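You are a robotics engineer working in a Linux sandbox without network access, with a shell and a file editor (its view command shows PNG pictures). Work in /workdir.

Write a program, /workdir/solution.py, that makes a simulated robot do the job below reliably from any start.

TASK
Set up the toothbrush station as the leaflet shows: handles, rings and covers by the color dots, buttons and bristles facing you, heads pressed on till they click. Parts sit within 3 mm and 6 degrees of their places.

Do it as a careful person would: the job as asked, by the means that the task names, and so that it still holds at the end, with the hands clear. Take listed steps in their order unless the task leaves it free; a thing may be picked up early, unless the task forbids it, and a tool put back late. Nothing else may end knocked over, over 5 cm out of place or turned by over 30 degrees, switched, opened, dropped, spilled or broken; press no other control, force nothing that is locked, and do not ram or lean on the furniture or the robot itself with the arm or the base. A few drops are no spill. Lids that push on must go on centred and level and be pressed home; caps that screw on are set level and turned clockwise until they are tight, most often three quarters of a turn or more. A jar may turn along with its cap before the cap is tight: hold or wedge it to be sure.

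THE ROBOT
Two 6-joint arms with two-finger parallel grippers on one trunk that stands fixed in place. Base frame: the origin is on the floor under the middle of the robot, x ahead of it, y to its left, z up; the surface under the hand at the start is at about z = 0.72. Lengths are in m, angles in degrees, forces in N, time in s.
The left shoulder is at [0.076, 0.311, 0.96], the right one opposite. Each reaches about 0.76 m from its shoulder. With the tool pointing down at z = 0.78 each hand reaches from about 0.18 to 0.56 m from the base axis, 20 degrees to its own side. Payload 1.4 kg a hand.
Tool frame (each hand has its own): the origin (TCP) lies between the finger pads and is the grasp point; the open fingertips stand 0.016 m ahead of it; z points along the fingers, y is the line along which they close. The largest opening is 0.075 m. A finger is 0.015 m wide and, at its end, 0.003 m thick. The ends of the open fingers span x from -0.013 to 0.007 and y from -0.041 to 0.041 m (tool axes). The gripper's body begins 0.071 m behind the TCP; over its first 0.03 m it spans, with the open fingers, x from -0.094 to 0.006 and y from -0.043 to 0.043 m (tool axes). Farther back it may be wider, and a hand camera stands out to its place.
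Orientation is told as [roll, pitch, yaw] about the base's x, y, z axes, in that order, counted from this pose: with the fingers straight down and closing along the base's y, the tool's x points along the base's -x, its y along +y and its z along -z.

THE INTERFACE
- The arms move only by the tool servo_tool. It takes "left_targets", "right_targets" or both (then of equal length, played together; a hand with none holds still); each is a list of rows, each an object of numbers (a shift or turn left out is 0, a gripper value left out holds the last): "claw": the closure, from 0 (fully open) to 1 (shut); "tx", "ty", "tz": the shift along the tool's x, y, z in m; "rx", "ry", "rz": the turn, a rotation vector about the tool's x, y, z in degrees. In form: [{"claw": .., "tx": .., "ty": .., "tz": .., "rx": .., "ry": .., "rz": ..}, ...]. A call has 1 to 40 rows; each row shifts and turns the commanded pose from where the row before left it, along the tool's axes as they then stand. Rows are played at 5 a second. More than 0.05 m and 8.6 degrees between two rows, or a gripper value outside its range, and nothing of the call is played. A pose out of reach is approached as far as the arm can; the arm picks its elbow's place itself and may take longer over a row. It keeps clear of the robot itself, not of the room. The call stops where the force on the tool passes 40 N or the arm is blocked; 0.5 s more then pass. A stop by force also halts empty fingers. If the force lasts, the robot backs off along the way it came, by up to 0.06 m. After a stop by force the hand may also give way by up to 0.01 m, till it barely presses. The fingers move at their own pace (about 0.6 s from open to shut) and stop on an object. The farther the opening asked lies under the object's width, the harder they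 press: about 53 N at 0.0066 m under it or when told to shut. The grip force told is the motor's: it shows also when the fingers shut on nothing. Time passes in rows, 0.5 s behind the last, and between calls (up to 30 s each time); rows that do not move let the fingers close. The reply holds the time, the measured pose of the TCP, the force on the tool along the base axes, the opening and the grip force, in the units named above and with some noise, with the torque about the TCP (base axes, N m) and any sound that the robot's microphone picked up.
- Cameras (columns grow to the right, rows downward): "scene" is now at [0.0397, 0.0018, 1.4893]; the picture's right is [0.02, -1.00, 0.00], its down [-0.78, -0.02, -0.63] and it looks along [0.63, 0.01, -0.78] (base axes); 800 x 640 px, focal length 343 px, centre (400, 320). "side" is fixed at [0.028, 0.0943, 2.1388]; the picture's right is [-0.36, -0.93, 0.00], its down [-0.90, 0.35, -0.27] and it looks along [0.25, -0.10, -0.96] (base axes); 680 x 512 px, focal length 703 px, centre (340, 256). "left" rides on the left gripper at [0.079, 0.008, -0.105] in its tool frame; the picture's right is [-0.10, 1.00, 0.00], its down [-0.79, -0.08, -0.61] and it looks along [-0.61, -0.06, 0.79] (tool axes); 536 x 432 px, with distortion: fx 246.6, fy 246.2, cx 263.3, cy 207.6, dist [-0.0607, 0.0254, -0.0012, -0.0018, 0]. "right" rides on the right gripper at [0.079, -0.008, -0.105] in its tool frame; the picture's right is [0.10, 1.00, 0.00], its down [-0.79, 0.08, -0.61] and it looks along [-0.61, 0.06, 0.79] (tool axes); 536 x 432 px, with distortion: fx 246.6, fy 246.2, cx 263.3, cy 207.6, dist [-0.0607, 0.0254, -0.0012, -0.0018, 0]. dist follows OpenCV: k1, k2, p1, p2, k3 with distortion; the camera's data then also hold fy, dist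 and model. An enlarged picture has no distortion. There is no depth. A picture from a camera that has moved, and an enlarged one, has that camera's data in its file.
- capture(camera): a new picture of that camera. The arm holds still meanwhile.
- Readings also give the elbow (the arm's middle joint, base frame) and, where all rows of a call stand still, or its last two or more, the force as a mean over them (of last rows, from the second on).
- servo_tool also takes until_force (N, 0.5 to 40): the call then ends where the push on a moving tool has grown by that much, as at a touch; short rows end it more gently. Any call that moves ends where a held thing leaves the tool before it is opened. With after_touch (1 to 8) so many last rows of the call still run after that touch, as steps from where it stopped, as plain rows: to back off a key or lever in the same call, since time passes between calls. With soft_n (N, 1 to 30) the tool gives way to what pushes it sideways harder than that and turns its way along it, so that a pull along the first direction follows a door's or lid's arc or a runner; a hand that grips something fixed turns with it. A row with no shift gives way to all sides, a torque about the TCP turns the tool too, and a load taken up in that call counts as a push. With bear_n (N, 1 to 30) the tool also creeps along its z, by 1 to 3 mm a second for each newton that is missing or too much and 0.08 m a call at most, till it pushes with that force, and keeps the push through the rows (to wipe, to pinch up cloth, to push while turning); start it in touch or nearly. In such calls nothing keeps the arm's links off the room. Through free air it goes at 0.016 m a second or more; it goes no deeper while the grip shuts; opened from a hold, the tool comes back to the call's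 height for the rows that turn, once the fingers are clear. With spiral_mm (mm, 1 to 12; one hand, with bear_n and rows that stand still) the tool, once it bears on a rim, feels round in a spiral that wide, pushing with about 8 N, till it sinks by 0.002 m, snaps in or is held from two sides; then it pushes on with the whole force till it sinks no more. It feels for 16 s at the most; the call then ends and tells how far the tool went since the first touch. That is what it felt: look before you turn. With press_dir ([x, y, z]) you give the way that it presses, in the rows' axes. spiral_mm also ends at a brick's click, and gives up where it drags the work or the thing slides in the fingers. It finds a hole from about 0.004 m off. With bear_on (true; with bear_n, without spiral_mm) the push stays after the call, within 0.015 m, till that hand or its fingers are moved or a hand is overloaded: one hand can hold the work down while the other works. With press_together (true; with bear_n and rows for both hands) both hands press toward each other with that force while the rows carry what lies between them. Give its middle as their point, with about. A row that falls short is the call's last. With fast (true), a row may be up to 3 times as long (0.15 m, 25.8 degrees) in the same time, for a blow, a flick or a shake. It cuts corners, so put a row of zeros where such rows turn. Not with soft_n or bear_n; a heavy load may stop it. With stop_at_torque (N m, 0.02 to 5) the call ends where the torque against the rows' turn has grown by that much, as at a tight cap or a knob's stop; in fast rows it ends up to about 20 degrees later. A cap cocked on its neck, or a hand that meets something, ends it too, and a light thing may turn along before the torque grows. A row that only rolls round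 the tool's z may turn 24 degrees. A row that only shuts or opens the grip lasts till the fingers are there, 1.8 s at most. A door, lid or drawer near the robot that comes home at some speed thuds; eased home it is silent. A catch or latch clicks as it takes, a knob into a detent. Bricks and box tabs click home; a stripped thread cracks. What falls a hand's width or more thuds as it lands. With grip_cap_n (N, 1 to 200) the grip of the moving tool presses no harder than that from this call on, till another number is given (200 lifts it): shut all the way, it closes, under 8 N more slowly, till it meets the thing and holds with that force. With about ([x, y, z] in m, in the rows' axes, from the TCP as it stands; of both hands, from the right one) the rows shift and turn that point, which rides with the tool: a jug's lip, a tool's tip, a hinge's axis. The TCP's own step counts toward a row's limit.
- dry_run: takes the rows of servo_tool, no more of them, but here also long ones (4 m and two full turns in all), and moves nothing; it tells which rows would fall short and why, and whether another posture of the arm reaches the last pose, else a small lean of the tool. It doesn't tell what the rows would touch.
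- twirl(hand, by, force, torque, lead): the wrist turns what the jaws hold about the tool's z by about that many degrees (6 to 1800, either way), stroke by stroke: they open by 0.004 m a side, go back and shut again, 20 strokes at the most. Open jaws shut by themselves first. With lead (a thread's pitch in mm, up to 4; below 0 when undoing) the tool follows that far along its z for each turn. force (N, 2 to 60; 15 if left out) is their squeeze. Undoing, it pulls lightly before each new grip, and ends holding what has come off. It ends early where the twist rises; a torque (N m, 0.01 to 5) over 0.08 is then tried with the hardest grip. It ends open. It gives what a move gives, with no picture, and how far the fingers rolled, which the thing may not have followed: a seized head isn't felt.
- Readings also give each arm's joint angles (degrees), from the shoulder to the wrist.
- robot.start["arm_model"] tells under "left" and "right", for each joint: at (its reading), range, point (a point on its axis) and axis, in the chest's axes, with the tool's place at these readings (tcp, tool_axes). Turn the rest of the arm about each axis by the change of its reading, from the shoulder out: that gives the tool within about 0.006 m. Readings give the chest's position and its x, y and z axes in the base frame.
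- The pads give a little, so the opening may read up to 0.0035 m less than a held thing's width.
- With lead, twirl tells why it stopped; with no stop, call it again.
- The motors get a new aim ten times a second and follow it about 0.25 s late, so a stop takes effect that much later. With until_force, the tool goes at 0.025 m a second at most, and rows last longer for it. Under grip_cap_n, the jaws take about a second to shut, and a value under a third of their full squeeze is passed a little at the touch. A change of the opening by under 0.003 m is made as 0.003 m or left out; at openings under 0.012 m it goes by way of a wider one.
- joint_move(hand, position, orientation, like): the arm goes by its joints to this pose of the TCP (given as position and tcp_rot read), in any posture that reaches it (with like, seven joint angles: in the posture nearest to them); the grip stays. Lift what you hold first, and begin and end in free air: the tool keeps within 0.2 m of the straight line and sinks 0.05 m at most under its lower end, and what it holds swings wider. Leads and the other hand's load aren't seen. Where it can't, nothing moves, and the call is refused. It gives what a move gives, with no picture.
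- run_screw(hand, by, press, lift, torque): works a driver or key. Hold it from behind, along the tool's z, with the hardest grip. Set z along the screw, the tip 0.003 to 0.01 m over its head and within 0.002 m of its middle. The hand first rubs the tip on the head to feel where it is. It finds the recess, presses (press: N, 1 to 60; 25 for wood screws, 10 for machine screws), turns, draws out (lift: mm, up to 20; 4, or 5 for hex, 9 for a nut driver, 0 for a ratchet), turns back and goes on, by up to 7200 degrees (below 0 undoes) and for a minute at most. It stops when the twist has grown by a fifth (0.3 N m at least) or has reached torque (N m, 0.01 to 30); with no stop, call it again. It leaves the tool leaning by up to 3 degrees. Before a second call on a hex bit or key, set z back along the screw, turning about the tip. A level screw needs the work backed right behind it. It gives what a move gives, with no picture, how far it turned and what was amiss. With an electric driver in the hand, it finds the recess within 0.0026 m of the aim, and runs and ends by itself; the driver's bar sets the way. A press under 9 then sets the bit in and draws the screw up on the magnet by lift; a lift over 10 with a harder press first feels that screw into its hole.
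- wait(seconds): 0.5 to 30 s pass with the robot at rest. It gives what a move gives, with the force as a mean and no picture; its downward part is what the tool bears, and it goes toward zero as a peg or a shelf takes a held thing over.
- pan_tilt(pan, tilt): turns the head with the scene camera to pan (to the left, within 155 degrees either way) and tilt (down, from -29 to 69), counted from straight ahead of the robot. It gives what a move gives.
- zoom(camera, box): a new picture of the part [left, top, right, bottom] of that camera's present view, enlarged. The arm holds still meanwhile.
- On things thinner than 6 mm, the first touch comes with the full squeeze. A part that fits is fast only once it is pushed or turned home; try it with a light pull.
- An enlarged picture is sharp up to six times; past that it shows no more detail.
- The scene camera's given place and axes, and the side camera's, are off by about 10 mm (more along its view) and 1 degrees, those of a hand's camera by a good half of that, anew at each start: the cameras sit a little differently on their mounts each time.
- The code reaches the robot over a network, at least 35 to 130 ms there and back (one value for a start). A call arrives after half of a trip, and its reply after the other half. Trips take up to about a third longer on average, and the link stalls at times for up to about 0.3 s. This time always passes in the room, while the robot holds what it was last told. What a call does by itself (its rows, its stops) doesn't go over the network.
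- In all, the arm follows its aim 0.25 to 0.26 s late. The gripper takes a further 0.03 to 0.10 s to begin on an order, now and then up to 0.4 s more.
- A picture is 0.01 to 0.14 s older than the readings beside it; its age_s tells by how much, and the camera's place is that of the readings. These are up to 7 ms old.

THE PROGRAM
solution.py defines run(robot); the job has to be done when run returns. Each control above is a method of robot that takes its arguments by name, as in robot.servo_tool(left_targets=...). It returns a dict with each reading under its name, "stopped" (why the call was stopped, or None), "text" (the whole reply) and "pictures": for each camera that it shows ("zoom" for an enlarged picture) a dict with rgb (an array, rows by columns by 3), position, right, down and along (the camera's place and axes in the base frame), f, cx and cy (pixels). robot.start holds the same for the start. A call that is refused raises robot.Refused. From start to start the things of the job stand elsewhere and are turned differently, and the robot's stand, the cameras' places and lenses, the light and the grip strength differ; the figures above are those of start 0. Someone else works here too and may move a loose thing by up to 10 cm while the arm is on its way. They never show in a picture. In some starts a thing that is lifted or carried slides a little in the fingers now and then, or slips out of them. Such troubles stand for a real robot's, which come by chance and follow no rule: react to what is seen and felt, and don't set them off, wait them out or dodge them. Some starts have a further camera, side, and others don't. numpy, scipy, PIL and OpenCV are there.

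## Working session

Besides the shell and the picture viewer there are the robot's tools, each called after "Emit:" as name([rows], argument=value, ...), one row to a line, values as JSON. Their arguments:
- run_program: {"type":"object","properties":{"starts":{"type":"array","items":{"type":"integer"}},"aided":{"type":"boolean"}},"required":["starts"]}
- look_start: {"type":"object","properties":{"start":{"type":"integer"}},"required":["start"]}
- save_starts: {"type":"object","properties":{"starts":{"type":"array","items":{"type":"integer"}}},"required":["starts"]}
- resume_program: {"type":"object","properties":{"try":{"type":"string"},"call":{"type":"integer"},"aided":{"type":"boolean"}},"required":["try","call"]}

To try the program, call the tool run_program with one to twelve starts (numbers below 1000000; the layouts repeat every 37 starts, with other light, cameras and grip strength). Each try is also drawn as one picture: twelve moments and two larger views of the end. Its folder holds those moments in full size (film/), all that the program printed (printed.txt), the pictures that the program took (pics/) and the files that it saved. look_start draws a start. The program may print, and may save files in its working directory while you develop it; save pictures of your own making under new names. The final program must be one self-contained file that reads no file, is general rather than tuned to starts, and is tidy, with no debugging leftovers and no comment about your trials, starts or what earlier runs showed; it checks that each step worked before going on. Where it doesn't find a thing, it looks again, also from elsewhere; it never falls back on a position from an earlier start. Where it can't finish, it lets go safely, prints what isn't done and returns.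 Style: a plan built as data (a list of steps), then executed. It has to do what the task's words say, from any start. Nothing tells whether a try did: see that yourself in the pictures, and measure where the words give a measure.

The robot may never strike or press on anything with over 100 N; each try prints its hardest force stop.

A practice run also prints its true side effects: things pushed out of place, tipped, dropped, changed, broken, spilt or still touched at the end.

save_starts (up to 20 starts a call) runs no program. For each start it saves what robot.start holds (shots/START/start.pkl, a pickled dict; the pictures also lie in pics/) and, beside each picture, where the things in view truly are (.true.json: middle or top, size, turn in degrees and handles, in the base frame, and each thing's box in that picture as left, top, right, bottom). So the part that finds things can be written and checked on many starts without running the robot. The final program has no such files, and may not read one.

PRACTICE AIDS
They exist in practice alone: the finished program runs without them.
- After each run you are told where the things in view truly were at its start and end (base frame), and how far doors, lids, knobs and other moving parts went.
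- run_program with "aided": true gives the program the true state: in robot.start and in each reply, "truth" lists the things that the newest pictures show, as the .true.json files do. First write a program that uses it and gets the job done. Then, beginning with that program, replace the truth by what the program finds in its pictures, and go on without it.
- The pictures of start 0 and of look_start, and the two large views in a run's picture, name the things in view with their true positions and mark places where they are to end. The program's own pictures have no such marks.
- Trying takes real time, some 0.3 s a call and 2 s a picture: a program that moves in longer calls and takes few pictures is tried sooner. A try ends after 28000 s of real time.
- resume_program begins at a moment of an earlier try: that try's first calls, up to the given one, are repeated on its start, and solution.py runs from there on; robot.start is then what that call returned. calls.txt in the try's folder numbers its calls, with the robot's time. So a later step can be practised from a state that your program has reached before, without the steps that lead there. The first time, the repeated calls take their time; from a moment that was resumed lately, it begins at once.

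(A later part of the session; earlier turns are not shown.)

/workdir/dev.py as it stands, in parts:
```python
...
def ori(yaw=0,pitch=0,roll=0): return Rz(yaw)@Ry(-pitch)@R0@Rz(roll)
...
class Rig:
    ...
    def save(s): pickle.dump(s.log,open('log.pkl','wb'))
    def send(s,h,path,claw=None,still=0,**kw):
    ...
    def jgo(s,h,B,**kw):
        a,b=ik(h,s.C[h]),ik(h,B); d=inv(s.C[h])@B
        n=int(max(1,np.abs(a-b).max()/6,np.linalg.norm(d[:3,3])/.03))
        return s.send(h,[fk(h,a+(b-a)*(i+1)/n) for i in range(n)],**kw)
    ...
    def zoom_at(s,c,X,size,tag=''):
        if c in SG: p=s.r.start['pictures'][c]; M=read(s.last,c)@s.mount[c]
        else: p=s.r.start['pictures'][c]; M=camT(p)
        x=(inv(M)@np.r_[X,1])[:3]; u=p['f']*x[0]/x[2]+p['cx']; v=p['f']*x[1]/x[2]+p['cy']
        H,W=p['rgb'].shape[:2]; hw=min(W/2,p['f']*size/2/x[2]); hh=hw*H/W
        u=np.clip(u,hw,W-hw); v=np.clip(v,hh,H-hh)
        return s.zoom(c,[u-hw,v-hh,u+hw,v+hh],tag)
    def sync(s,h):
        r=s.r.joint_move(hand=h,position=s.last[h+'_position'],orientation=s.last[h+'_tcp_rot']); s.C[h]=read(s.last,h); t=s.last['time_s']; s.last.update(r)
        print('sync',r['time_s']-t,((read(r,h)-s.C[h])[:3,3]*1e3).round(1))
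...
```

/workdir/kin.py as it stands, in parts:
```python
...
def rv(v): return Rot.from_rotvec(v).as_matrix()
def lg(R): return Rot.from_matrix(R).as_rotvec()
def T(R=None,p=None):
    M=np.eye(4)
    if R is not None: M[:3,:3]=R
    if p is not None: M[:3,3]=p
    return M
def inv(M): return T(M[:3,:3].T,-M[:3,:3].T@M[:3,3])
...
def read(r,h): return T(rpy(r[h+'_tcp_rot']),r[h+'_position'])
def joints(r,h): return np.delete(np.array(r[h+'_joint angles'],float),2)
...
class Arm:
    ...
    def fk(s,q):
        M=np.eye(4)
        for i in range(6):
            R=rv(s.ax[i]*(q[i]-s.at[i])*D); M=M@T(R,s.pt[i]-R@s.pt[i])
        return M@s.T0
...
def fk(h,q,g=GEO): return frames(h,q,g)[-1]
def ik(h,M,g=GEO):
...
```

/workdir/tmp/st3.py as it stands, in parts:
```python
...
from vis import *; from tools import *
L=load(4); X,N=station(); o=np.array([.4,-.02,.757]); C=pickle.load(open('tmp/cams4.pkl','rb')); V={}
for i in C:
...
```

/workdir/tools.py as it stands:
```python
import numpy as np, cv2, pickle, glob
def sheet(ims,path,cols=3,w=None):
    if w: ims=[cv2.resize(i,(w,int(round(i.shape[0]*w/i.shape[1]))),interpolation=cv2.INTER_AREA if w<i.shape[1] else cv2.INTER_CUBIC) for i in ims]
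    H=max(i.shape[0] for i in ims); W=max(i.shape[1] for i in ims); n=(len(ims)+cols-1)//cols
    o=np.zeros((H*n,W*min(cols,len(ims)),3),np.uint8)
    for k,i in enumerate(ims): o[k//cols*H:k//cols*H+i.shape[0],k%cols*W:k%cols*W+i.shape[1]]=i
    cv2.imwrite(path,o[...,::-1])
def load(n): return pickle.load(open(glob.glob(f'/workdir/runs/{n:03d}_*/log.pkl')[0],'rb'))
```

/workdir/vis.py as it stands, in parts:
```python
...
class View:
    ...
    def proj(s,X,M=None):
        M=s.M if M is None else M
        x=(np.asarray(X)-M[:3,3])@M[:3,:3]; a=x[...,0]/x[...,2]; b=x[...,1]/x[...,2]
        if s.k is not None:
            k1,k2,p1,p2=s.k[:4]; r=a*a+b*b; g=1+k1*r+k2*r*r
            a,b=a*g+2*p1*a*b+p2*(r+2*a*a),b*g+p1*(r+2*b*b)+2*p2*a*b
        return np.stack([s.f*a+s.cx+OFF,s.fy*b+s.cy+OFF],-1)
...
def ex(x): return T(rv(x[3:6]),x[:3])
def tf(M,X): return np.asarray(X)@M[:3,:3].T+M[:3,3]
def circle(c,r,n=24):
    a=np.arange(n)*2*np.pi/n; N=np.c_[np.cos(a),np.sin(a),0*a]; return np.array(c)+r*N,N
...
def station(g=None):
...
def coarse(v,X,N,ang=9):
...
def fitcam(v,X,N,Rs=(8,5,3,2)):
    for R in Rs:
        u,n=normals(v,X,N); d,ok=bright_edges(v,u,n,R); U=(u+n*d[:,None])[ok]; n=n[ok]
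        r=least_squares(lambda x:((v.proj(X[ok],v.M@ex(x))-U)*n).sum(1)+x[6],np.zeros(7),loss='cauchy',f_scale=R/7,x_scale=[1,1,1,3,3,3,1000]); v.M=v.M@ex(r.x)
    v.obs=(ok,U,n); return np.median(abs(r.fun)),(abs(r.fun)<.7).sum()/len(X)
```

View /workdir/tmp/a.png

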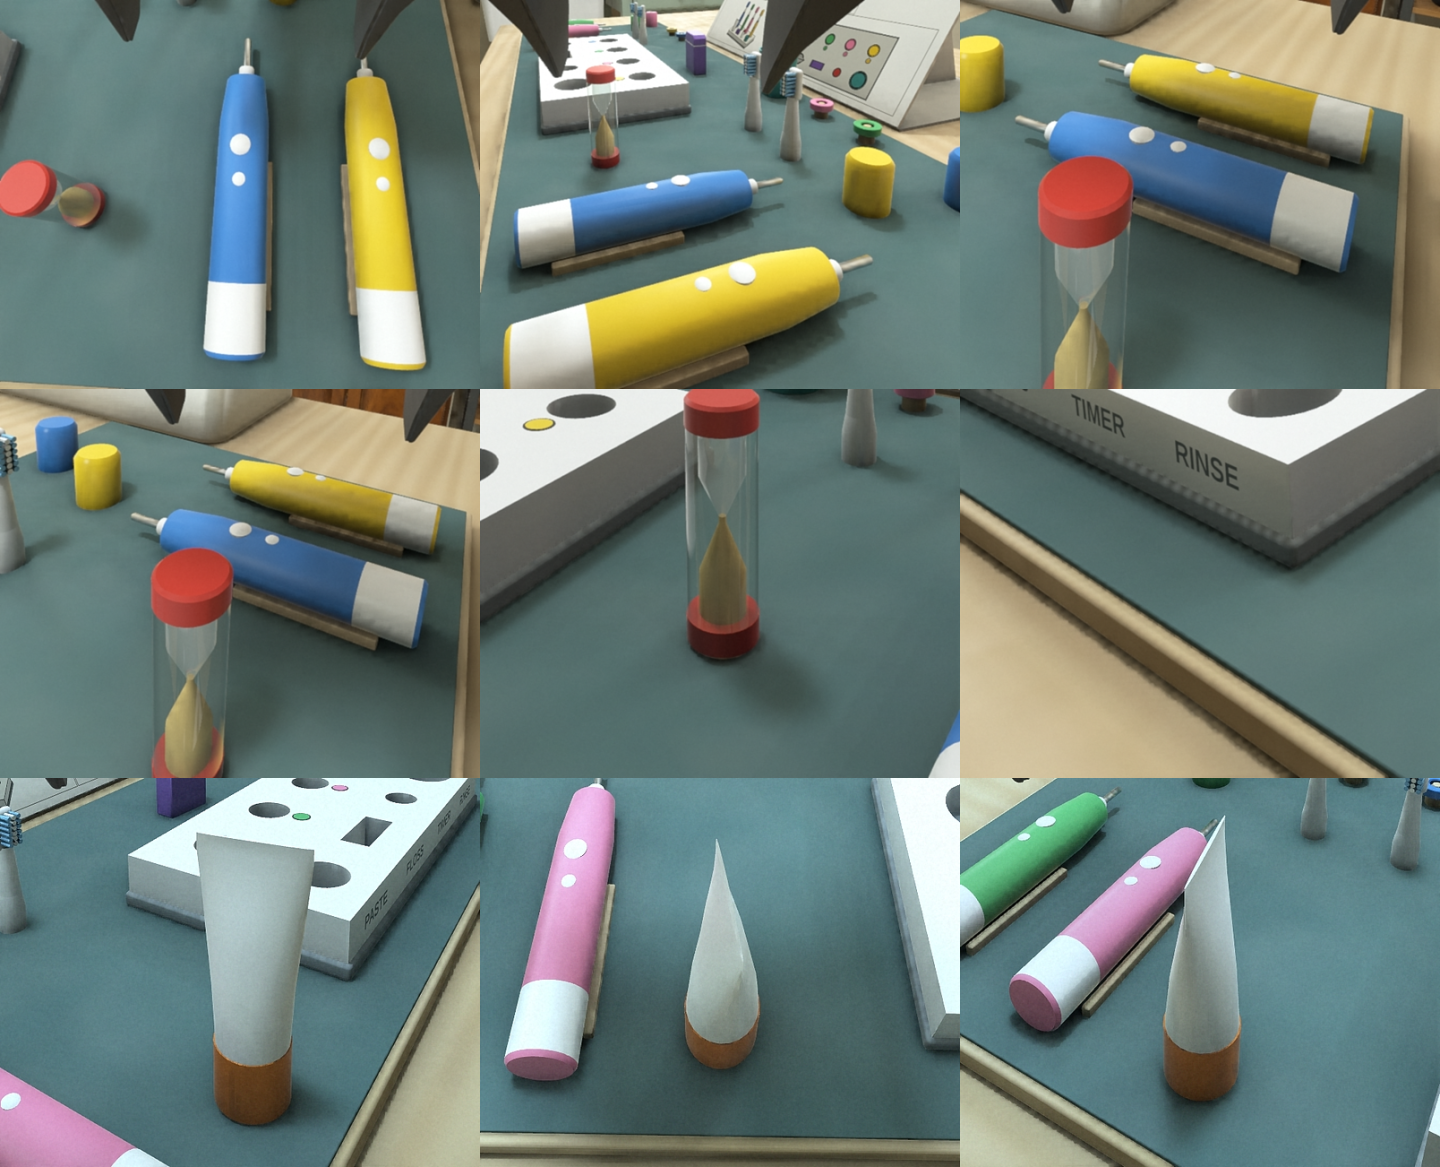

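View /workdir/tmp/b.png

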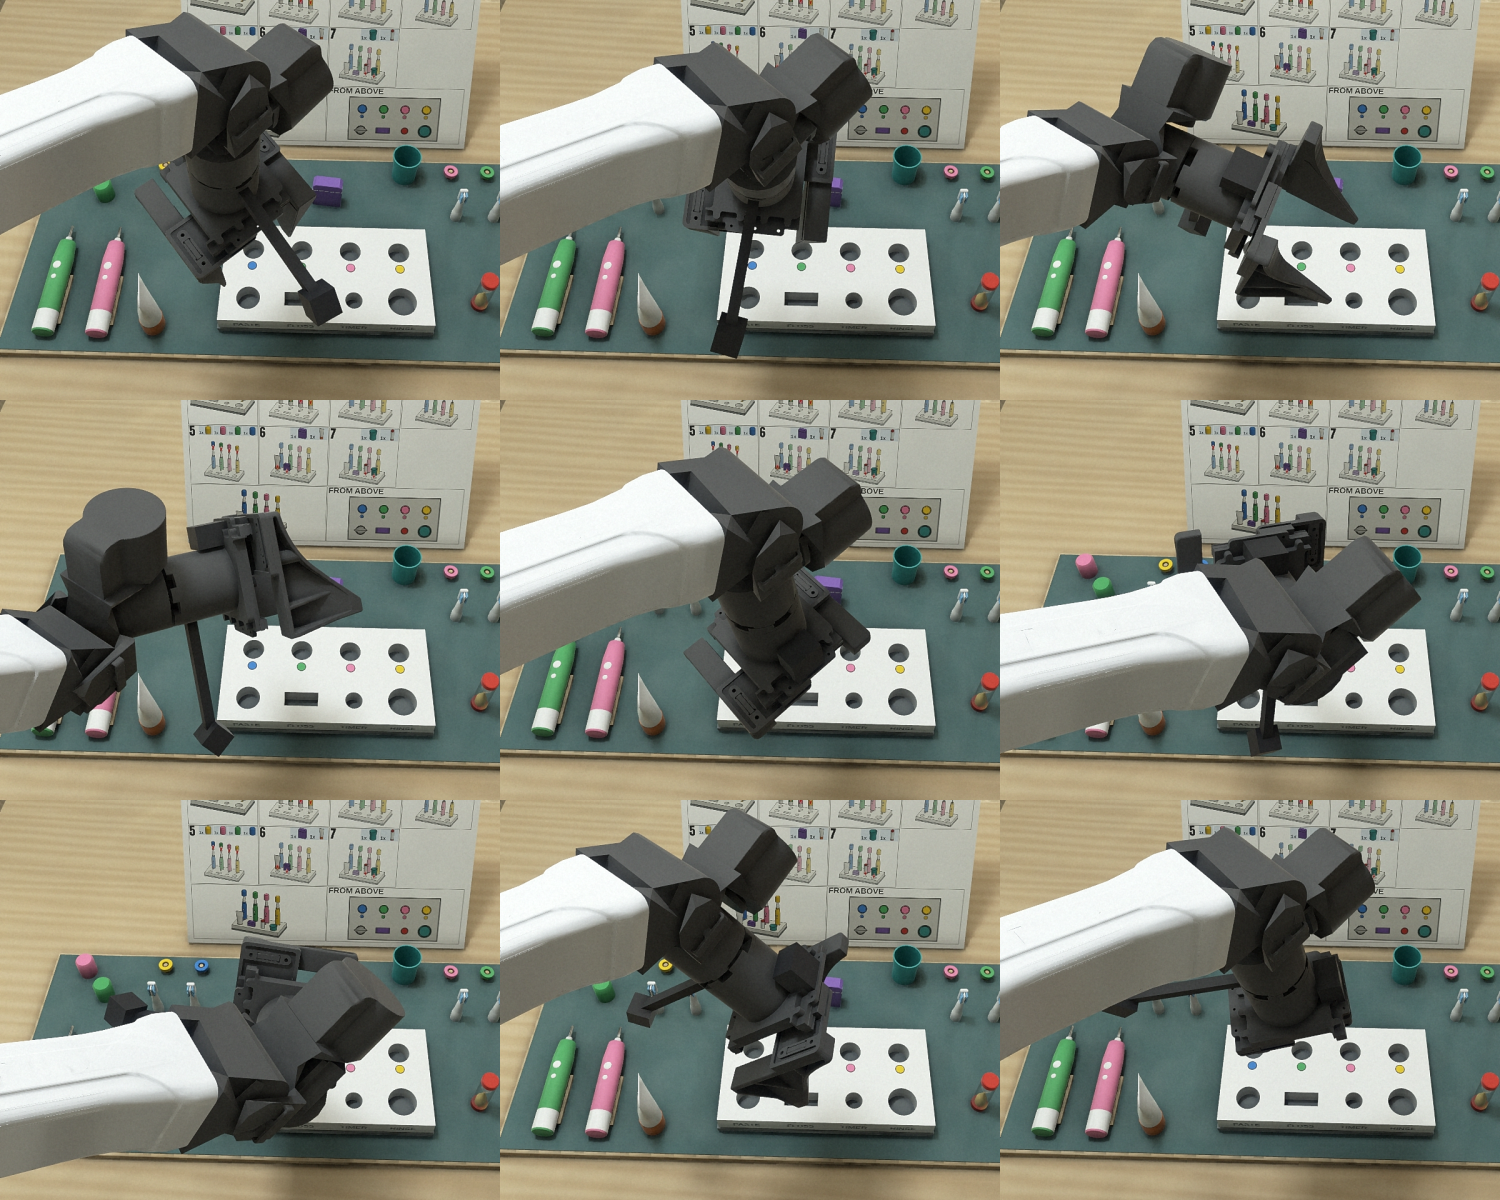

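```bash
cd /workdir; cat > cal0.py <<'EOF'
from vis import *
CAL={'left':([0.73,0.34,-4.49,-0.46,0.8,-1.],[0.11,0.05,-0.05,-0.59,-0.17,-0.52],[-0.08,0.19,-0.09,8.33,-1.52,7.49]),
'right':([-1.73,0.41,-8.69,-0.42,-0.56,0.37],[-0.28,0.24,0.2,2.99,-1.13,-3.53],[0.03,0.07,-0.06,-3.9,1.1,7.31])}
def true_tool(h,M):
    m,o,w=map(np.array,CAL[h]); W=T(rv(w[:3]*D),np.array([.4,-.02,.757])+w[3:]/1e3)@T(None,[-.4,.02,-.757])
    return inv(W)@fk(h,ik(h,M)+o)
def cmd_tool(h,M):
    m,o,w=map(np.array,CAL[h]); W=T(rv(w[:3]*D),np.array([.4,-.02,.757])+w[3:]/1e3)@T(None,[-.4,.02,-.757])
    return fk(h,ik(h,W@M)-o)
def dmount(h): m=np.array(CAL[h][0]); return ex(np.r_[m[:3]/1e3,m[3:]*D])
def true_cam(l):
    h=l['cam']; M=read(l['read'],h); return true_tool(h,M)@inv(M)@View(l['pic']).M0@dmount(h)
EOF
cat > tmp/hull.py <<'EOF'
import sys; sys.path.insert(0,'/workdir')
from cal0 import *; from tools import *
L=load(5); C=pickle.load(open('tmp/cams4.pkl','rb')); cams={'scene':C[4][0],'side':C[5][0]}
bg={l['cam']:l['pic']['rgb'].astype(np.float32) for l in L if l['tag']=='bg'}
ax=[np.arange(-.11,.11,.0015),np.arange(-.09,.09,.0015),np.arange(-.2,.03,.0015)]
G=np.stack(np.meshgrid(*ax,indexing='ij'),-1).reshape(-1,3).astype(np.float32); out=[]
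for tag in('grip0','grip1'):
    cnt=np.zeros(len(G),np.int8)
    for l in L:
        if l['tag']!=tag: continue
        v=View(l['pic'],cams[l['cam']]); im=cv2.GaussianBlur(v.img,(0,0),.8); b=cv2.GaussianBlur(bg[l['cam']],(0,0),.8)
        gain=np.median(im/(b+1)); ch=(im.max(2)-im.min(2))
        fg=((ch<14)&(im.max(2)<125))|((ch<22)&(im.min(2)>125)&((b.max(2)-b.min(2)>22)|(abs(im/gain-b).max(2)>25)))
        fg=cv2.morphologyEx(fg.astype(np.uint8),cv2.MORPH_CLOSE,np.ones((5,5),np.uint8))
        k=np.flatnonzero(cnt<3); u=np.round(v.proj(tf(true_tool('left',read(l['read'],'left')),G[k]))).astype(int)
        ins=(u[:,0]>=0)&(u[:,1]>=0)&(u[:,0]<v.W)&(u[:,1]<v.H); cnt[k[ins]]+=fg[u[ins,1],u[ins,0]]==0
    O=(cnt<3).reshape(*[len(a) for a in ax]); np.save('tmp/%s.npy'%tag,O)
    for a in range(3):
        p=O.sum(a); im=cv2.resize(np.where(p>0,200-np.minimum(p*2,150),255).astype(np.uint8),None,fx=3,fy=3,interpolation=0); im=np.dstack([im]*3).copy()
        r,c=[ax[i] for i in range(3) if i!=a]
        for t in np.arange(-.2,.11,.02):
            y=int((t-r[0])/.0005+1.5); x=int((t-c[0])/.0005+1.5); col=(255,0,0) if abs(t)<1e-6 else (150,200,255)
            cv2.line(im,(0,y),(999,y),col,1); cv2.line(im,(x,0),(x,999),col,1); cv2.putText(im,'%d'%round(t*1e3),(0,y),0,.35,(0,0,0)); cv2.putText(im,'%d'%round(t*1e3),(x,10),0,.35,(0,0,0))
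        out.append(im)
sheet(out,'tmp/a.png',3)
EOF
time python3 tmp/hull.py
```

```text
real	0m14.140s
user	0m22.724s
sys	0m0.901s
```

View /workdir/tmp/a.png

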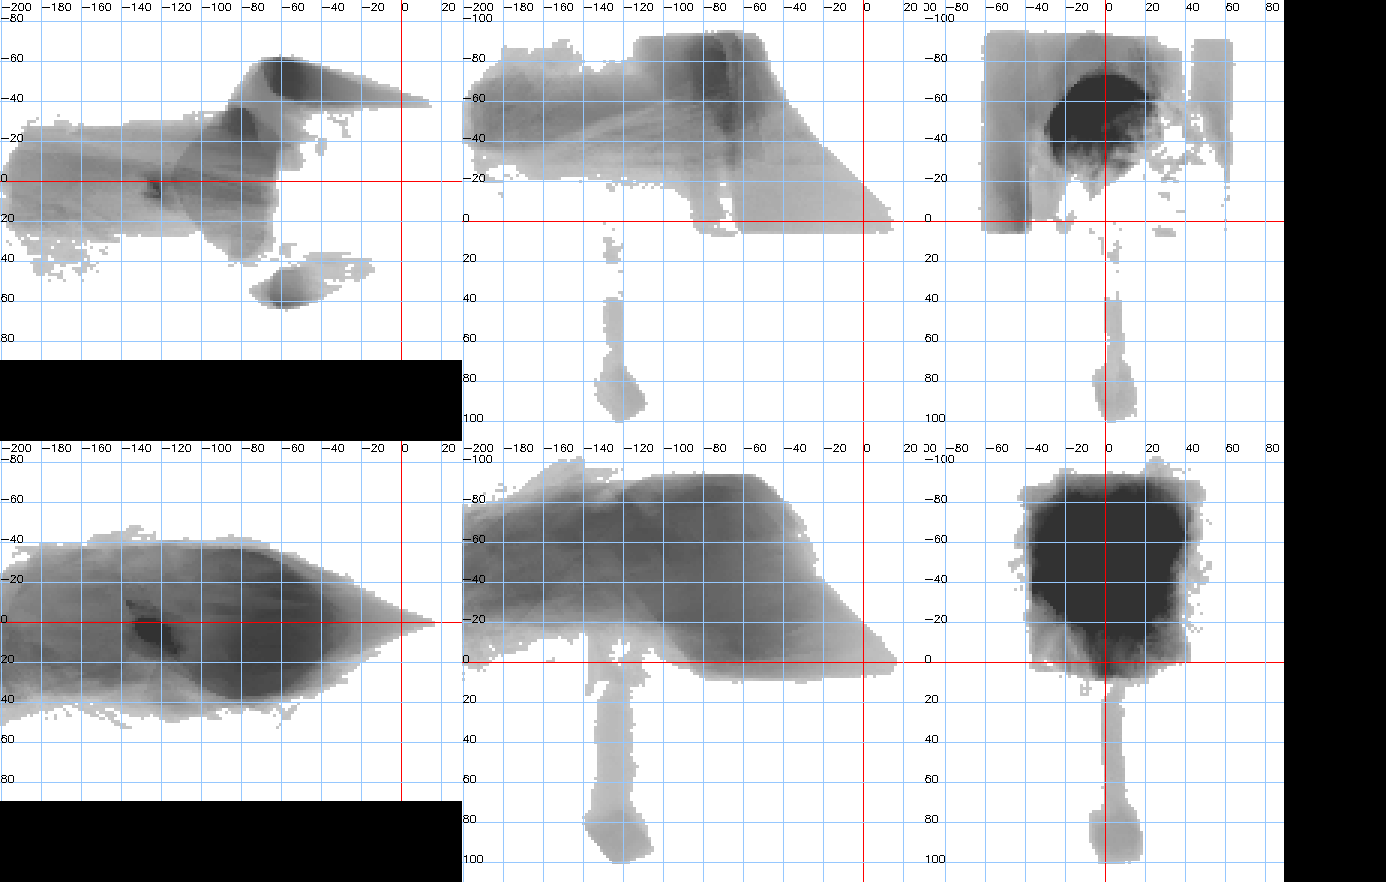

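```bash
cd /workdir
cat > solution.py <<'EOF'
import sys; sys.path.insert(0,'/workdir')
from dev import *
def run(robot):
    t0=time.time(); g=Rig(robot); rng=np.random.default_rng(1); rec=[]
    tr={t['name']:np.array(t['centre']) for t in robot.start['truth']}
    o=tr['blue toothbrush handle']+[0,.275,.012]
    g.jgo('right',T(ori(0,0,0),[.27,-.45,1.0]))
    h='left'
    M=T(ori(-30,20,0),o+[-.0,.03,.14]); g.jgo(h,M); q0=ik(h,M)
    def step(qs,tag,pic=False):
        r=g.send(h,[fk(h,q) for q in qs]); rec.append((tag,np.array(qs),{k:v for k,v in r.items() if k.startswith((h,'time'))}))
        if pic: g.zoom_at(h,o,.36,tag)
    tri=lambda k:(2-abs((k*.25)%8-4))*1.1
    for k in range(44): step([q0+[tri(k+5*j) for j in range(6)]],'tri',True)
    for k in range(6): step([q0+[tri(43+5*j) for j in range(6)]],'creep')
    q=q0.copy()
    for k in range(50):
        q=q0+(q-q0)*.7+rng.normal(0,1.2,6); step([q]*int(rng.choice([1,1,3])),'rand')
    for k in range(12):
        q=q0+rng.normal(0,1.5,6); A=np.array([.9,1.4,1.7,1.7,1.7,1.4])
        step([q+A*(-1)**i*(1-i/14) for i in range(10)]+[q],'dith1')
    for k in range(12):
        q=q0+rng.normal(0,1.5,6)
        step([q+A*(-1)**(i//2)*(1-(i//2)/10) for i in range(14)]+[q],'dith2')
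    g.sync(h); 
    for k in range(3): step([ik(h,g.C[h])],'aftersync')
    pickle.dump(rec,open('rec.pkl','wb')); g.save(); print('real',t0,time.time()-t0)
EOF
```

```text
(no output)
```

Emit:
run_program(starts=[0,3,8], aided=true)

```text
start 0: the program ran to its end; ended at 182 s after 174 calls; force stops 0; side effects: none; picture: runs/006_start0/film.png
truly, at the start (base frame, m): blue toothbrush handle middle [0.4, -0.294, 0.745], turned -90.0 degrees; blue name ring middle [0.579, 0.16, 0.743], turned -90.0 degrees; blue bristle cover middle [0.572, -0.335, 0.747], turned 139.0 degrees; green toothbrush handle middle [0.401, 0.321, 0.745], turned -90.0 degrees; green name ring middle [0.579, -0.252, 0.743], turned -90.0 degrees; green bristle cover middle [0.532, 0.291, 0.747], turned 0.0 degrees; pink toothbrush handle middle [0.401, 0.256, 0.745], turned -90.0 degrees; pink name ring middle [0.579, -0.2, 0.743], turned -90.0 degrees; pink bristle cover middle [0.572, 0.325, 0.747], turned -90.0 degrees; yellow toothbrush handle middle [0.4, -0.36, 0.745], turned -90.0 degrees; yellow name ring middle [0.579, 0.212, 0.743], turned -90.0 degrees; yellow bristle cover middle [0.517, -0.315, 0.747], turned -90.0 degrees; small toothpaste tube middle [0.346, 0.191, 0.781], turned -169.0 degrees; purple floss case middle [0.531, -0.022, 0.757], turned -96.0 degrees; red sand timer middle [0.383, -0.213, 0.767], turned -122.0 degrees; teal rinse cup middle [0.578, -0.133, 0.756], turned -176.0 degrees
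truly, at the end (base frame, m): blue toothbrush handle middle [0.4, -0.294, 0.745], turned -90.0 degrees; blue name ring middle [0.579, 0.16, 0.743], turned -90.0 degrees; blue bristle cover middle [0.572, -0.335, 0.747], turned 139.0 degrees; green toothbrush handle middle [0.401, 0.321, 0.745], turned -90.0 degrees; green name ring middle [0.579, -0.252, 0.743], turned -90.0 degrees; green bristle cover middle [0.532, 0.291, 0.747], turned 0.0 degrees; pink toothbrush handle middle [0.401, 0.256, 0.745], turned -90.0 degrees; pink name ring middle [0.579, -0.2, 0.743], turned -90.0 degrees; pink bristle cover middle [0.572, 0.325, 0.747], turned -90.0 degrees; yellow toothbrush handle middle [0.4, -0.36, 0.745], turned -90.0 degrees; yellow name ring middle [0.579, 0.212, 0.743], turned -90.0 degrees; yellow bristle cover middle [0.517, -0.315, 0.747], turned -90.0 degrees; small toothpaste tube middle [0.346, 0.191, 0.781], turned -169.0 degrees; purple floss case middle [0.531, -0.022, 0.757], turned -96.0 degrees; red sand timer middle [0.383, -0.213, 0.767], turned -122.0 degrees; teal rinse cup middle [0.578, -0.133, 0.756], turned -176.0 degrees
sync 0.799999999999983 [ 0.   0.  -0.1]
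real 1798776122.616715 207.137690782547

start 3: the program ran to its end; ended at 184 s after 174 calls; force stops 0; side effects: none; picture: runs/006_start3/film.png
truly, at the start (base frame, m): blue toothbrush handle middle [0.35, -0.294, 0.745], turned -90.0 degrees; blue name ring middle [0.529, 0.16, 0.743], turned -90.0 degrees; blue bristle cover middle [0.545, -0.373, 0.747], turned 47.0 degrees; green toothbrush handle middle [0.351, 0.321, 0.745], turned -90.0 degrees; green name ring middle [0.529, -0.252, 0.743], turned -90.0 degrees; green bristle cover middle [0.467, 0.275, 0.747], turned -90.0 degrees; pink toothbrush handle middle [0.351, 0.256, 0.745], turned -90.0 degrees; pink name ring middle [0.529, -0.2, 0.743], turned -90.0 degrees; pink bristle cover middle [0.547, 0.291, 0.747], turned 144.0 degrees; yellow toothbrush handle middle [0.35, -0.361, 0.745], turned -90.0 degrees; yellow name ring middle [0.529, 0.212, 0.743], turned -90.0 degrees; yellow bristle cover middle [0.481, -0.339, 0.747], turned -168.0 degrees; small toothpaste tube middle [0.293, 0.181, 0.781], turned -54.0 degrees; purple floss case middle [0.494, -0.001, 0.757], turned -152.0 degrees; red sand timer middle [0.305, -0.239, 0.767], turned -94.0 degrees; teal rinse cup middle [0.362, -0.195, 0.756], turned 156.0 degrees
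truly, at the end (base frame, m): blue toothbrush handle middle [0.35, -0.294, 0.745], turned -90.0 degrees; blue name ring middle [0.529, 0.16, 0.743], turned -90.0 degrees; blue bristle cover middle [0.545, -0.373, 0.747], turned 47.0 degrees; green toothbrush handle middle [0.351, 0.321, 0.745], turned -90.0 degrees; green name ring middle [0.529, -0.252, 0.743], turned -90.0 degrees; green bristle cover middle [0.467, 0.275, 0.747], turned -90.0 degrees; pink toothbrush handle middle [0.351, 0.256, 0.745], turned -90.0 degrees; pink name ring middle [0.529, -0.2, 0.743], turned -90.0 degrees; pink bristle cover middle [0.547, 0.291, 0.747], turned 144.0 degrees; yellow toothbrush handle middle [0.35, -0.361, 0.745], turned -90.0 degrees; yellow name ring middle [0.529, 0.212, 0.743], turned -90.0 degrees; yellow bristle cover middle [0.481, -0.339, 0.747], turned -168.0 degrees; small toothpaste tube middle [0.293, 0.181, 0.781], turned -54.0 degrees; purple floss case middle [0.494, -0.001, 0.757], turned -152.0 degrees; red sand timer middle [0.305, -0.239, 0.767], turned -94.0 degrees; teal rinse cup middle [0.362, -0.195, 0.756], turned 156.0 degrees
sync 0.8000000000000114 [0.1 0.1 0. ]
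real 1798776116.7723389 207.3301773071289

start 8: the program ran to its end; ended at 182 s after 174 calls; force stops 0; side effects: none; picture: runs/006_start8/film.png
truly, at the start (base frame, m): blue toothbrush handle middle [0.4, -0.294, 0.745], turned -90.0 degrees; blue name ring middle [0.579, 0.16, 0.743], turned -90.0 degrees; blue bristle cover middle [0.594, -0.407, 0.747], turned 114.0 degrees; green toothbrush handle middle [0.401, 0.321, 0.745], turned -90.0 degrees; green name ring middle [0.579, -0.252, 0.743], turned -90.0 degrees; green bristle cover middle [0.517, 0.275, 0.747], turned -90.0 degrees; pink toothbrush handle middle [0.401, 0.256, 0.745], turned -90.0 degrees; pink name ring middle [0.579, -0.2, 0.743], turned -90.0 degrees; pink bristle cover middle [0.594, 0.349, 0.747], turned -4.0 degrees; yellow toothbrush handle middle [0.4, -0.361, 0.745], turned -90.0 degrees; yellow name ring middle [0.579, 0.212, 0.743], turned -90.0 degrees; yellow bristle cover middle [0.525, -0.329, 0.747], turned -167.0 degrees; small toothpaste tube middle [0.322, 0.177, 0.781], turned -52.0 degrees; purple floss case middle [0.517, 0.025, 0.757], turned 5.0 degrees; red sand timer middle [0.675, -0.275, 0.755], turned -120.0 degrees; teal rinse cup middle [0.567, -0.057, 0.756], turned 79.0 degrees
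truly, at the end (base frame, m): blue toothbrush handle middle [0.4, -0.294, 0.745], turned -90.0 degrees; blue name ring middle [0.579, 0.16, 0.743], turned -90.0 degrees; blue bristle cover middle [0.594, -0.407, 0.747], turned 114.0 degrees; green toothbrush handle middle [0.401, 0.321, 0.745], turned -90.0 degrees; green name ring middle [0.579, -0.252, 0.743], turned -90.0 degrees; green bristle cover middle [0.517, 0.275, 0.747], turned -90.0 degrees; pink toothbrush handle middle [0.401, 0.256, 0.745], turned -90.0 degrees; pink name ring middle [0.579, -0.2, 0.743], turned -90.0 degrees; pink bristle cover middle [0.594, 0.349, 0.747], turned -4.0 degrees; yellow toothbrush handle middle [0.4, -0.361, 0.745], turned -90.0 degrees; yellow name ring middle [0.579, 0.212, 0.743], turned -90.0 degrees; yellow bristle cover middle [0.525, -0.329, 0.747], turned -167.0 degrees; small toothpaste tube middle [0.322, 0.177, 0.781], turned -52.0 degrees; purple floss case middle [0.517, 0.025, 0.757], turned 5.0 degrees; red sand timer middle [0.675, -0.275, 0.755], turned -120.0 degrees; teal rinse cup middle [0.567, -0.057, 0.756], turned 79.0 degrees
sync 0.8000000000000114 [-0.5 -0.5 -0.5]
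real 1798776123.0155854 205.69549226760864
```

```bash
cd /workdir; ls runs; cat runs/00[6-9]*/printed.txt
```

```text
001_start0
003_start0
004_start0
005_start0
006_start0
006_start3
006_start8
sync 0.799999999999983 [ 0.   0.  -0.1]
real 1798776122.616715 207.137690782547
sync 0.8000000000000114 [0.1 0.1 0. ]
real 1798776116.7723389 207.3301773071289
sync 0.8000000000000114 [-0.5 -0.5 -0.5]
real 1798776123.0155854 205.69549226760864
```

```bash
cd /workdir; python3 -c "import matplotlib; print(matplotlib.__version__)"; cat > tmp/a.py <<'EOF'
import sys; sys.path.insert(0,'/workdir')
from vis import *; from tools import *
np.set_printoptions(suppress=True,linewidth=200,precision=2)
im=np.full((3*330,6*260,3),255,np.uint8)
for n,s in enumerate((0,3,8)):
    rec=pickle.load(open(f'runs/006_start{s}/rec.pkl','rb')); h='left'
    Q=np.array([ik(h,read(r,h)) for t,c,r in rec]); C=np.array([c[-1] for t,c,r in rec]); tag=np.array([t for t,c,r in rec]); q0=C[tag=='tri'].mean(0)
    print('start',s,'q0',q0, 'fk-vs-joint reading',(Q-[joints(r,h) for t,c,r in rec]).std(0))
    for j in range(6):
        P=lambda c,q:(int(j*260+130+(c-q0[j])*40),int(n*330+165-(q-q0[j])*40))
        cv2.line(im,P(q0[j]-3,q0[j]-3),P(q0[j]+3,q0[j]+3),(180,180,180))
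        for k in range(1,50): cv2.line(im,P(C[k-1,j],Q[k-1,j]),P(C[k,j],Q[k,j]),(255,0,0) if k<44 else (0,0,255)); cv2.circle(im,P(C[k,j],Q[k,j]),2,(0,0,0),-1)
    for t in('dith1','dith2'): e=(Q-C)[tag==t]; print(t,e.mean(0),e.std(0))
    k=np.flatnonzero(tag=='rand'); e=(C-Q)[k]; mv=(Q[k]-Q[k-1])
    for lab,m in(('up',mv>.4),('down',mv<-.4)): print(lab,np.array([e[m[:,j],j].mean() for j in range(6)]),np.array([e[m[:,j],j].std() for j in range(6)]))
    print('after sync',(Q-C)[tag=='aftersync'][-1], 'time/row dither',rec[-5][2]['time_s']-rec[-6][2]['time_s'])
cv2.imwrite('tmp/a.png',im)
EOF
python3 tmp/a.py
```

```text
start 0 q0 [40.55 31.76 83.29 46.09 93.54  9.74] fk-vs-joint reading [0.03 0.04 0.07 0.06 0.05 0.04]
dith1 [-0.03  0.47 -0.37  0.3   0.01 -0.05] [0.06 0.53 0.14 0.14 0.22 0.13]
dith2 [-0.    0.64 -0.31  0.3  -0.05 -0.  ] [0.07 0.28 0.13 0.09 0.07 0.07]
up [0.42 1.01 1.37 0.57 1.01 0.85] [0.16 0.   0.3  0.49 0.22 0.16]
down [-0.42 -2.12 -0.43 -1.25 -0.87 -0.82] [0.11 0.   0.25 0.14 0.23 0.2 ]
after sync [ 0.    0.    0.02 -0.02  0.   -0.  ] time/row dither 4.200000000000017
start 3 q0 [45.29 23.83 95.12 42.53 95.12 14.22] fk-vs-joint reading [0.04 0.04 0.06 0.05 0.05 0.05]
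dith1 [-0.05  0.2   0.06  0.13  0.1   0.02] [0.07 0.39 0.3  0.23 0.11 0.09]
dith2 [-0.14  0.15  0.26  0.14  0.07 -0.13] [0.07 0.2  0.17 0.2  0.06 0.11]
up [0.41 1.28 0.89 0.92 0.78 0.78] [0.12 0.   0.33 0.49 0.25 0.21]
down [-0.27 -1.82 -1.34 -0.97 -0.87 -0.79] [0.12 0.   0.2  0.19 0.26 0.15]
after sync [-0.07 -0.03  0.04 -0.05 -0.15 -0.16] time/row dither 4.299999999999983
start 8 q0 [40.55 31.76 83.29 46.09 93.54  9.74] fk-vs-joint reading [0.03 0.04 0.06 0.05 0.05 0.05]
dith1 [-0.09  0.24 -0.19  0.25 -0.02 -0.06] [0.09 0.61 0.43 0.27 0.09 0.12]
dith2 [ 0.03  0.68 -0.34  0.24 -0.11  0.05] [0.08 0.32 0.42 0.32 0.07 0.15]
up [0.39 0.1  1.05 1.07 0.95 0.84] [0.23 0.88 0.29 0.32 0.16 0.22]
down [-0.31 -2.26 -0.8  -1.02 -0.67 -0.7 ] [0.16 0.23 0.53 0.32 0.22 0.23]
after sync [ 0.09  0.02  0.09 -0.1   0.03  0.09] time/row dither 4.200000000000017Traceback (most recent call last):
  File "<string>", line 1, in <module>
    import matplotlib; print(matplotlib.__version__)
    ^^^^^^^^^^^^^^^^^
ModuleNotFoundError: No module named 'matplotlib'
```

View /workdir/tmp/a.png

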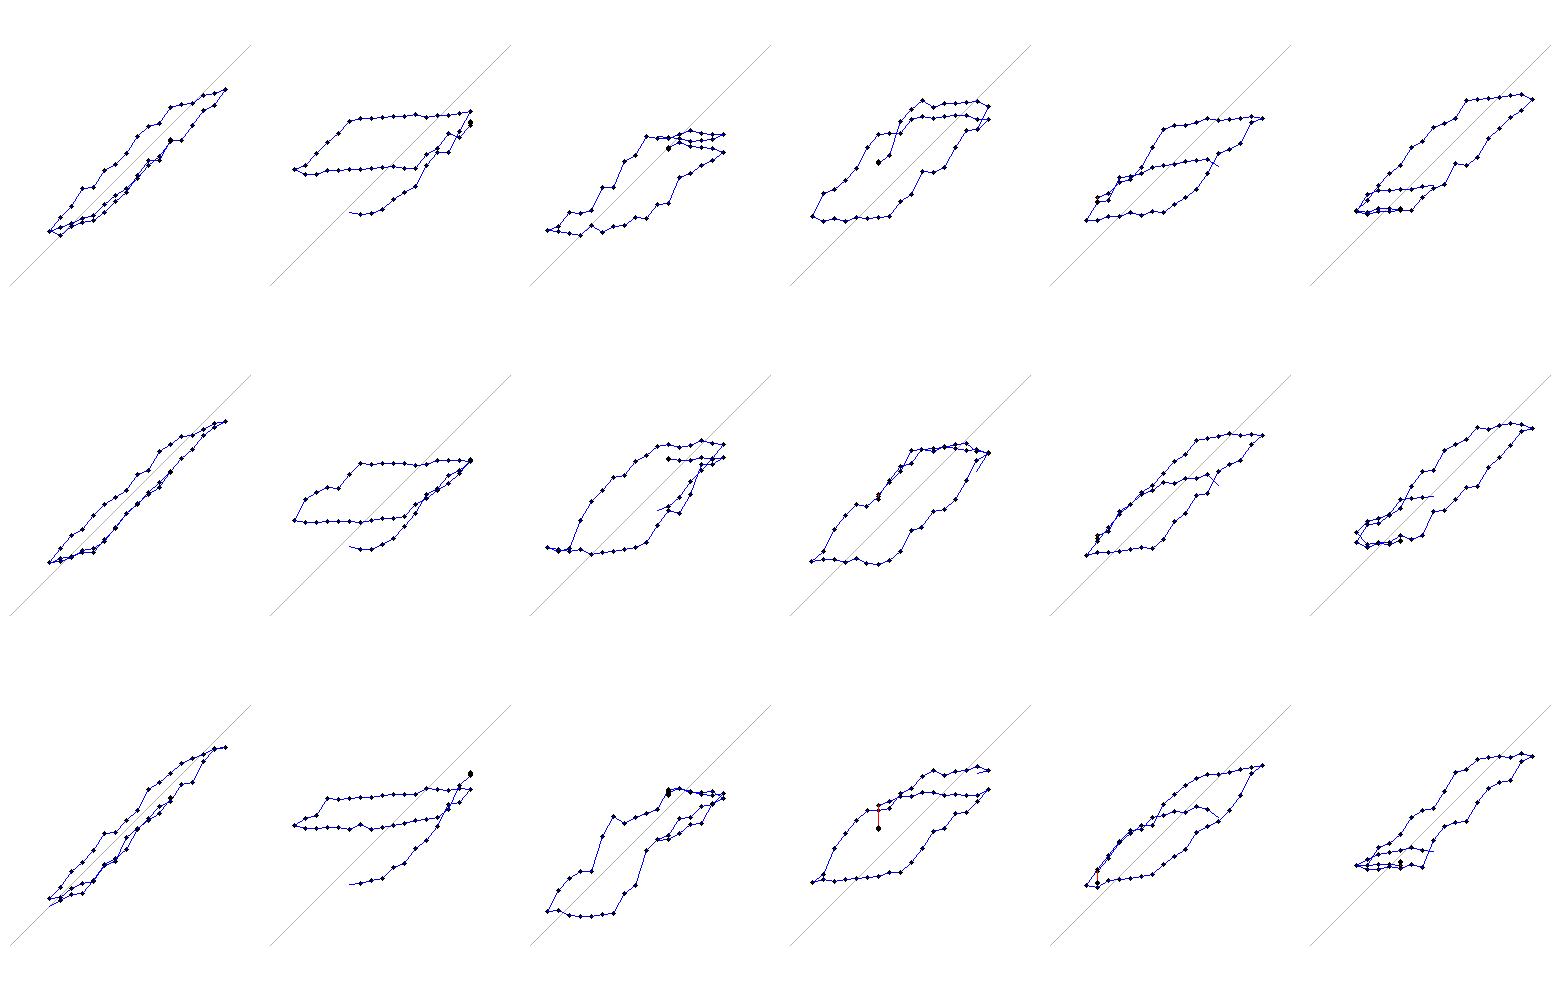

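```bash
cd /workdir; cat > tmp/a.py <<'EOF'
import sys; sys.path.insert(0,'/workdir')
from vis import *; from tools import *
np.set_printoptions(suppress=True,linewidth=200,precision=2)
X,N=station(); im=np.full((3*330,6*260,3),255,np.uint8)
for n,(s,o) in enumerate(((0,[.4,-.02,.757]),(3,[.35,-.02,.757]),(8,[.4,-.02,.757]))):
    L=[l for l in pickle.load(open(f'runs/006_start{s}/log.pkl','rb')) if l['tag']=='tri']; h='left'; E=None; M=[];M0=[]; qq=[]
    for l in L:
        v=View(l['pic'])
        if E is None: coarse(v,X+o,N)
        else: v.M=v.M0@E
        qq.append(fitcam(v,X+o,N,(5,3,2,2))); E=inv(v.M0)@v.M; M.append(v.M); M0.append(v.M0)
    mount=inv(read(L[0]['read'],h))@M0[0]
    Q=np.array([ik(h,m@inv(mount)) for m in M0]); C=np.array([ik(h,l['cmd'][h]) for l in L])
    E=np.array([np.r_[(m-m0)[:3,3]*1e3,lg(m[:3,:3]@m0[:3,:3].T)/D] for m,m0 in zip(M,M0)])
    tip=np.array([((m-m0)@inv(mount))[:3,3]*1e3 for m,m0 in zip(M,M0)])
    print(s,np.mean(qq,0),'cam err',E.mean(0),E.std(0),'tip',tip.std(0))
    Qt=np.array([ik(h,m@inv(mount)) for m in M])-Q; Qt-=Qt.mean(0); print(' hidden joint std',Qt.std(0))
    for j in range(6):
        P=lambda c,q:(int(j*260+130+c*50),int(n*330+165-q*400))
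        for k in range(1,len(L)): cv2.line(im,P((C-Q)[k-1,j],Qt[k-1,j]),P((C-Q)[k,j],Qt[k,j]),(255,0,0)); cv2.circle(im,P((C-Q)[k,j],Qt[k,j]),2,(0,0,0),-1)
        cv2.line(im,P(-2,0),P(2,0),(180,180,180)); cv2.line(im,P(0,-.3),P(0,.3),(180,180,180))
cv2.imwrite('tmp/a.png',im)
EOF
python3 tmp/a.py
```

```text
0 [0.05 0.9 ] cam err [-9.5   3.87 -6.26 -0.81 -0.63  0.63] [0.96 1.36 0.58 0.15 0.17 0.32] tip [1.49 1.88 0.81]
 hidden joint std [0.26 0.08 0.1  0.09 0.15 0.09]
3 [0.05 0.89] cam err [-16.03  -8.06 -14.99  -2.03  -1.43   3.63] [0.64 1.25 0.19 0.2  0.21 0.3 ] tip [1.16 1.56 0.44]
 hidden joint std [0.21 0.12 0.06 0.05 0.09 0.1 ]
8 [0.07 0.91] cam err [-0.8   5.7  -3.99  6.24  1.37 -0.75] [1.01 0.98 1.4  0.08 0.13 0.13] tip [1.17 1.53 1.61]
 hidden joint std [0.2  0.08 0.1  0.13 0.12 0.09]
```

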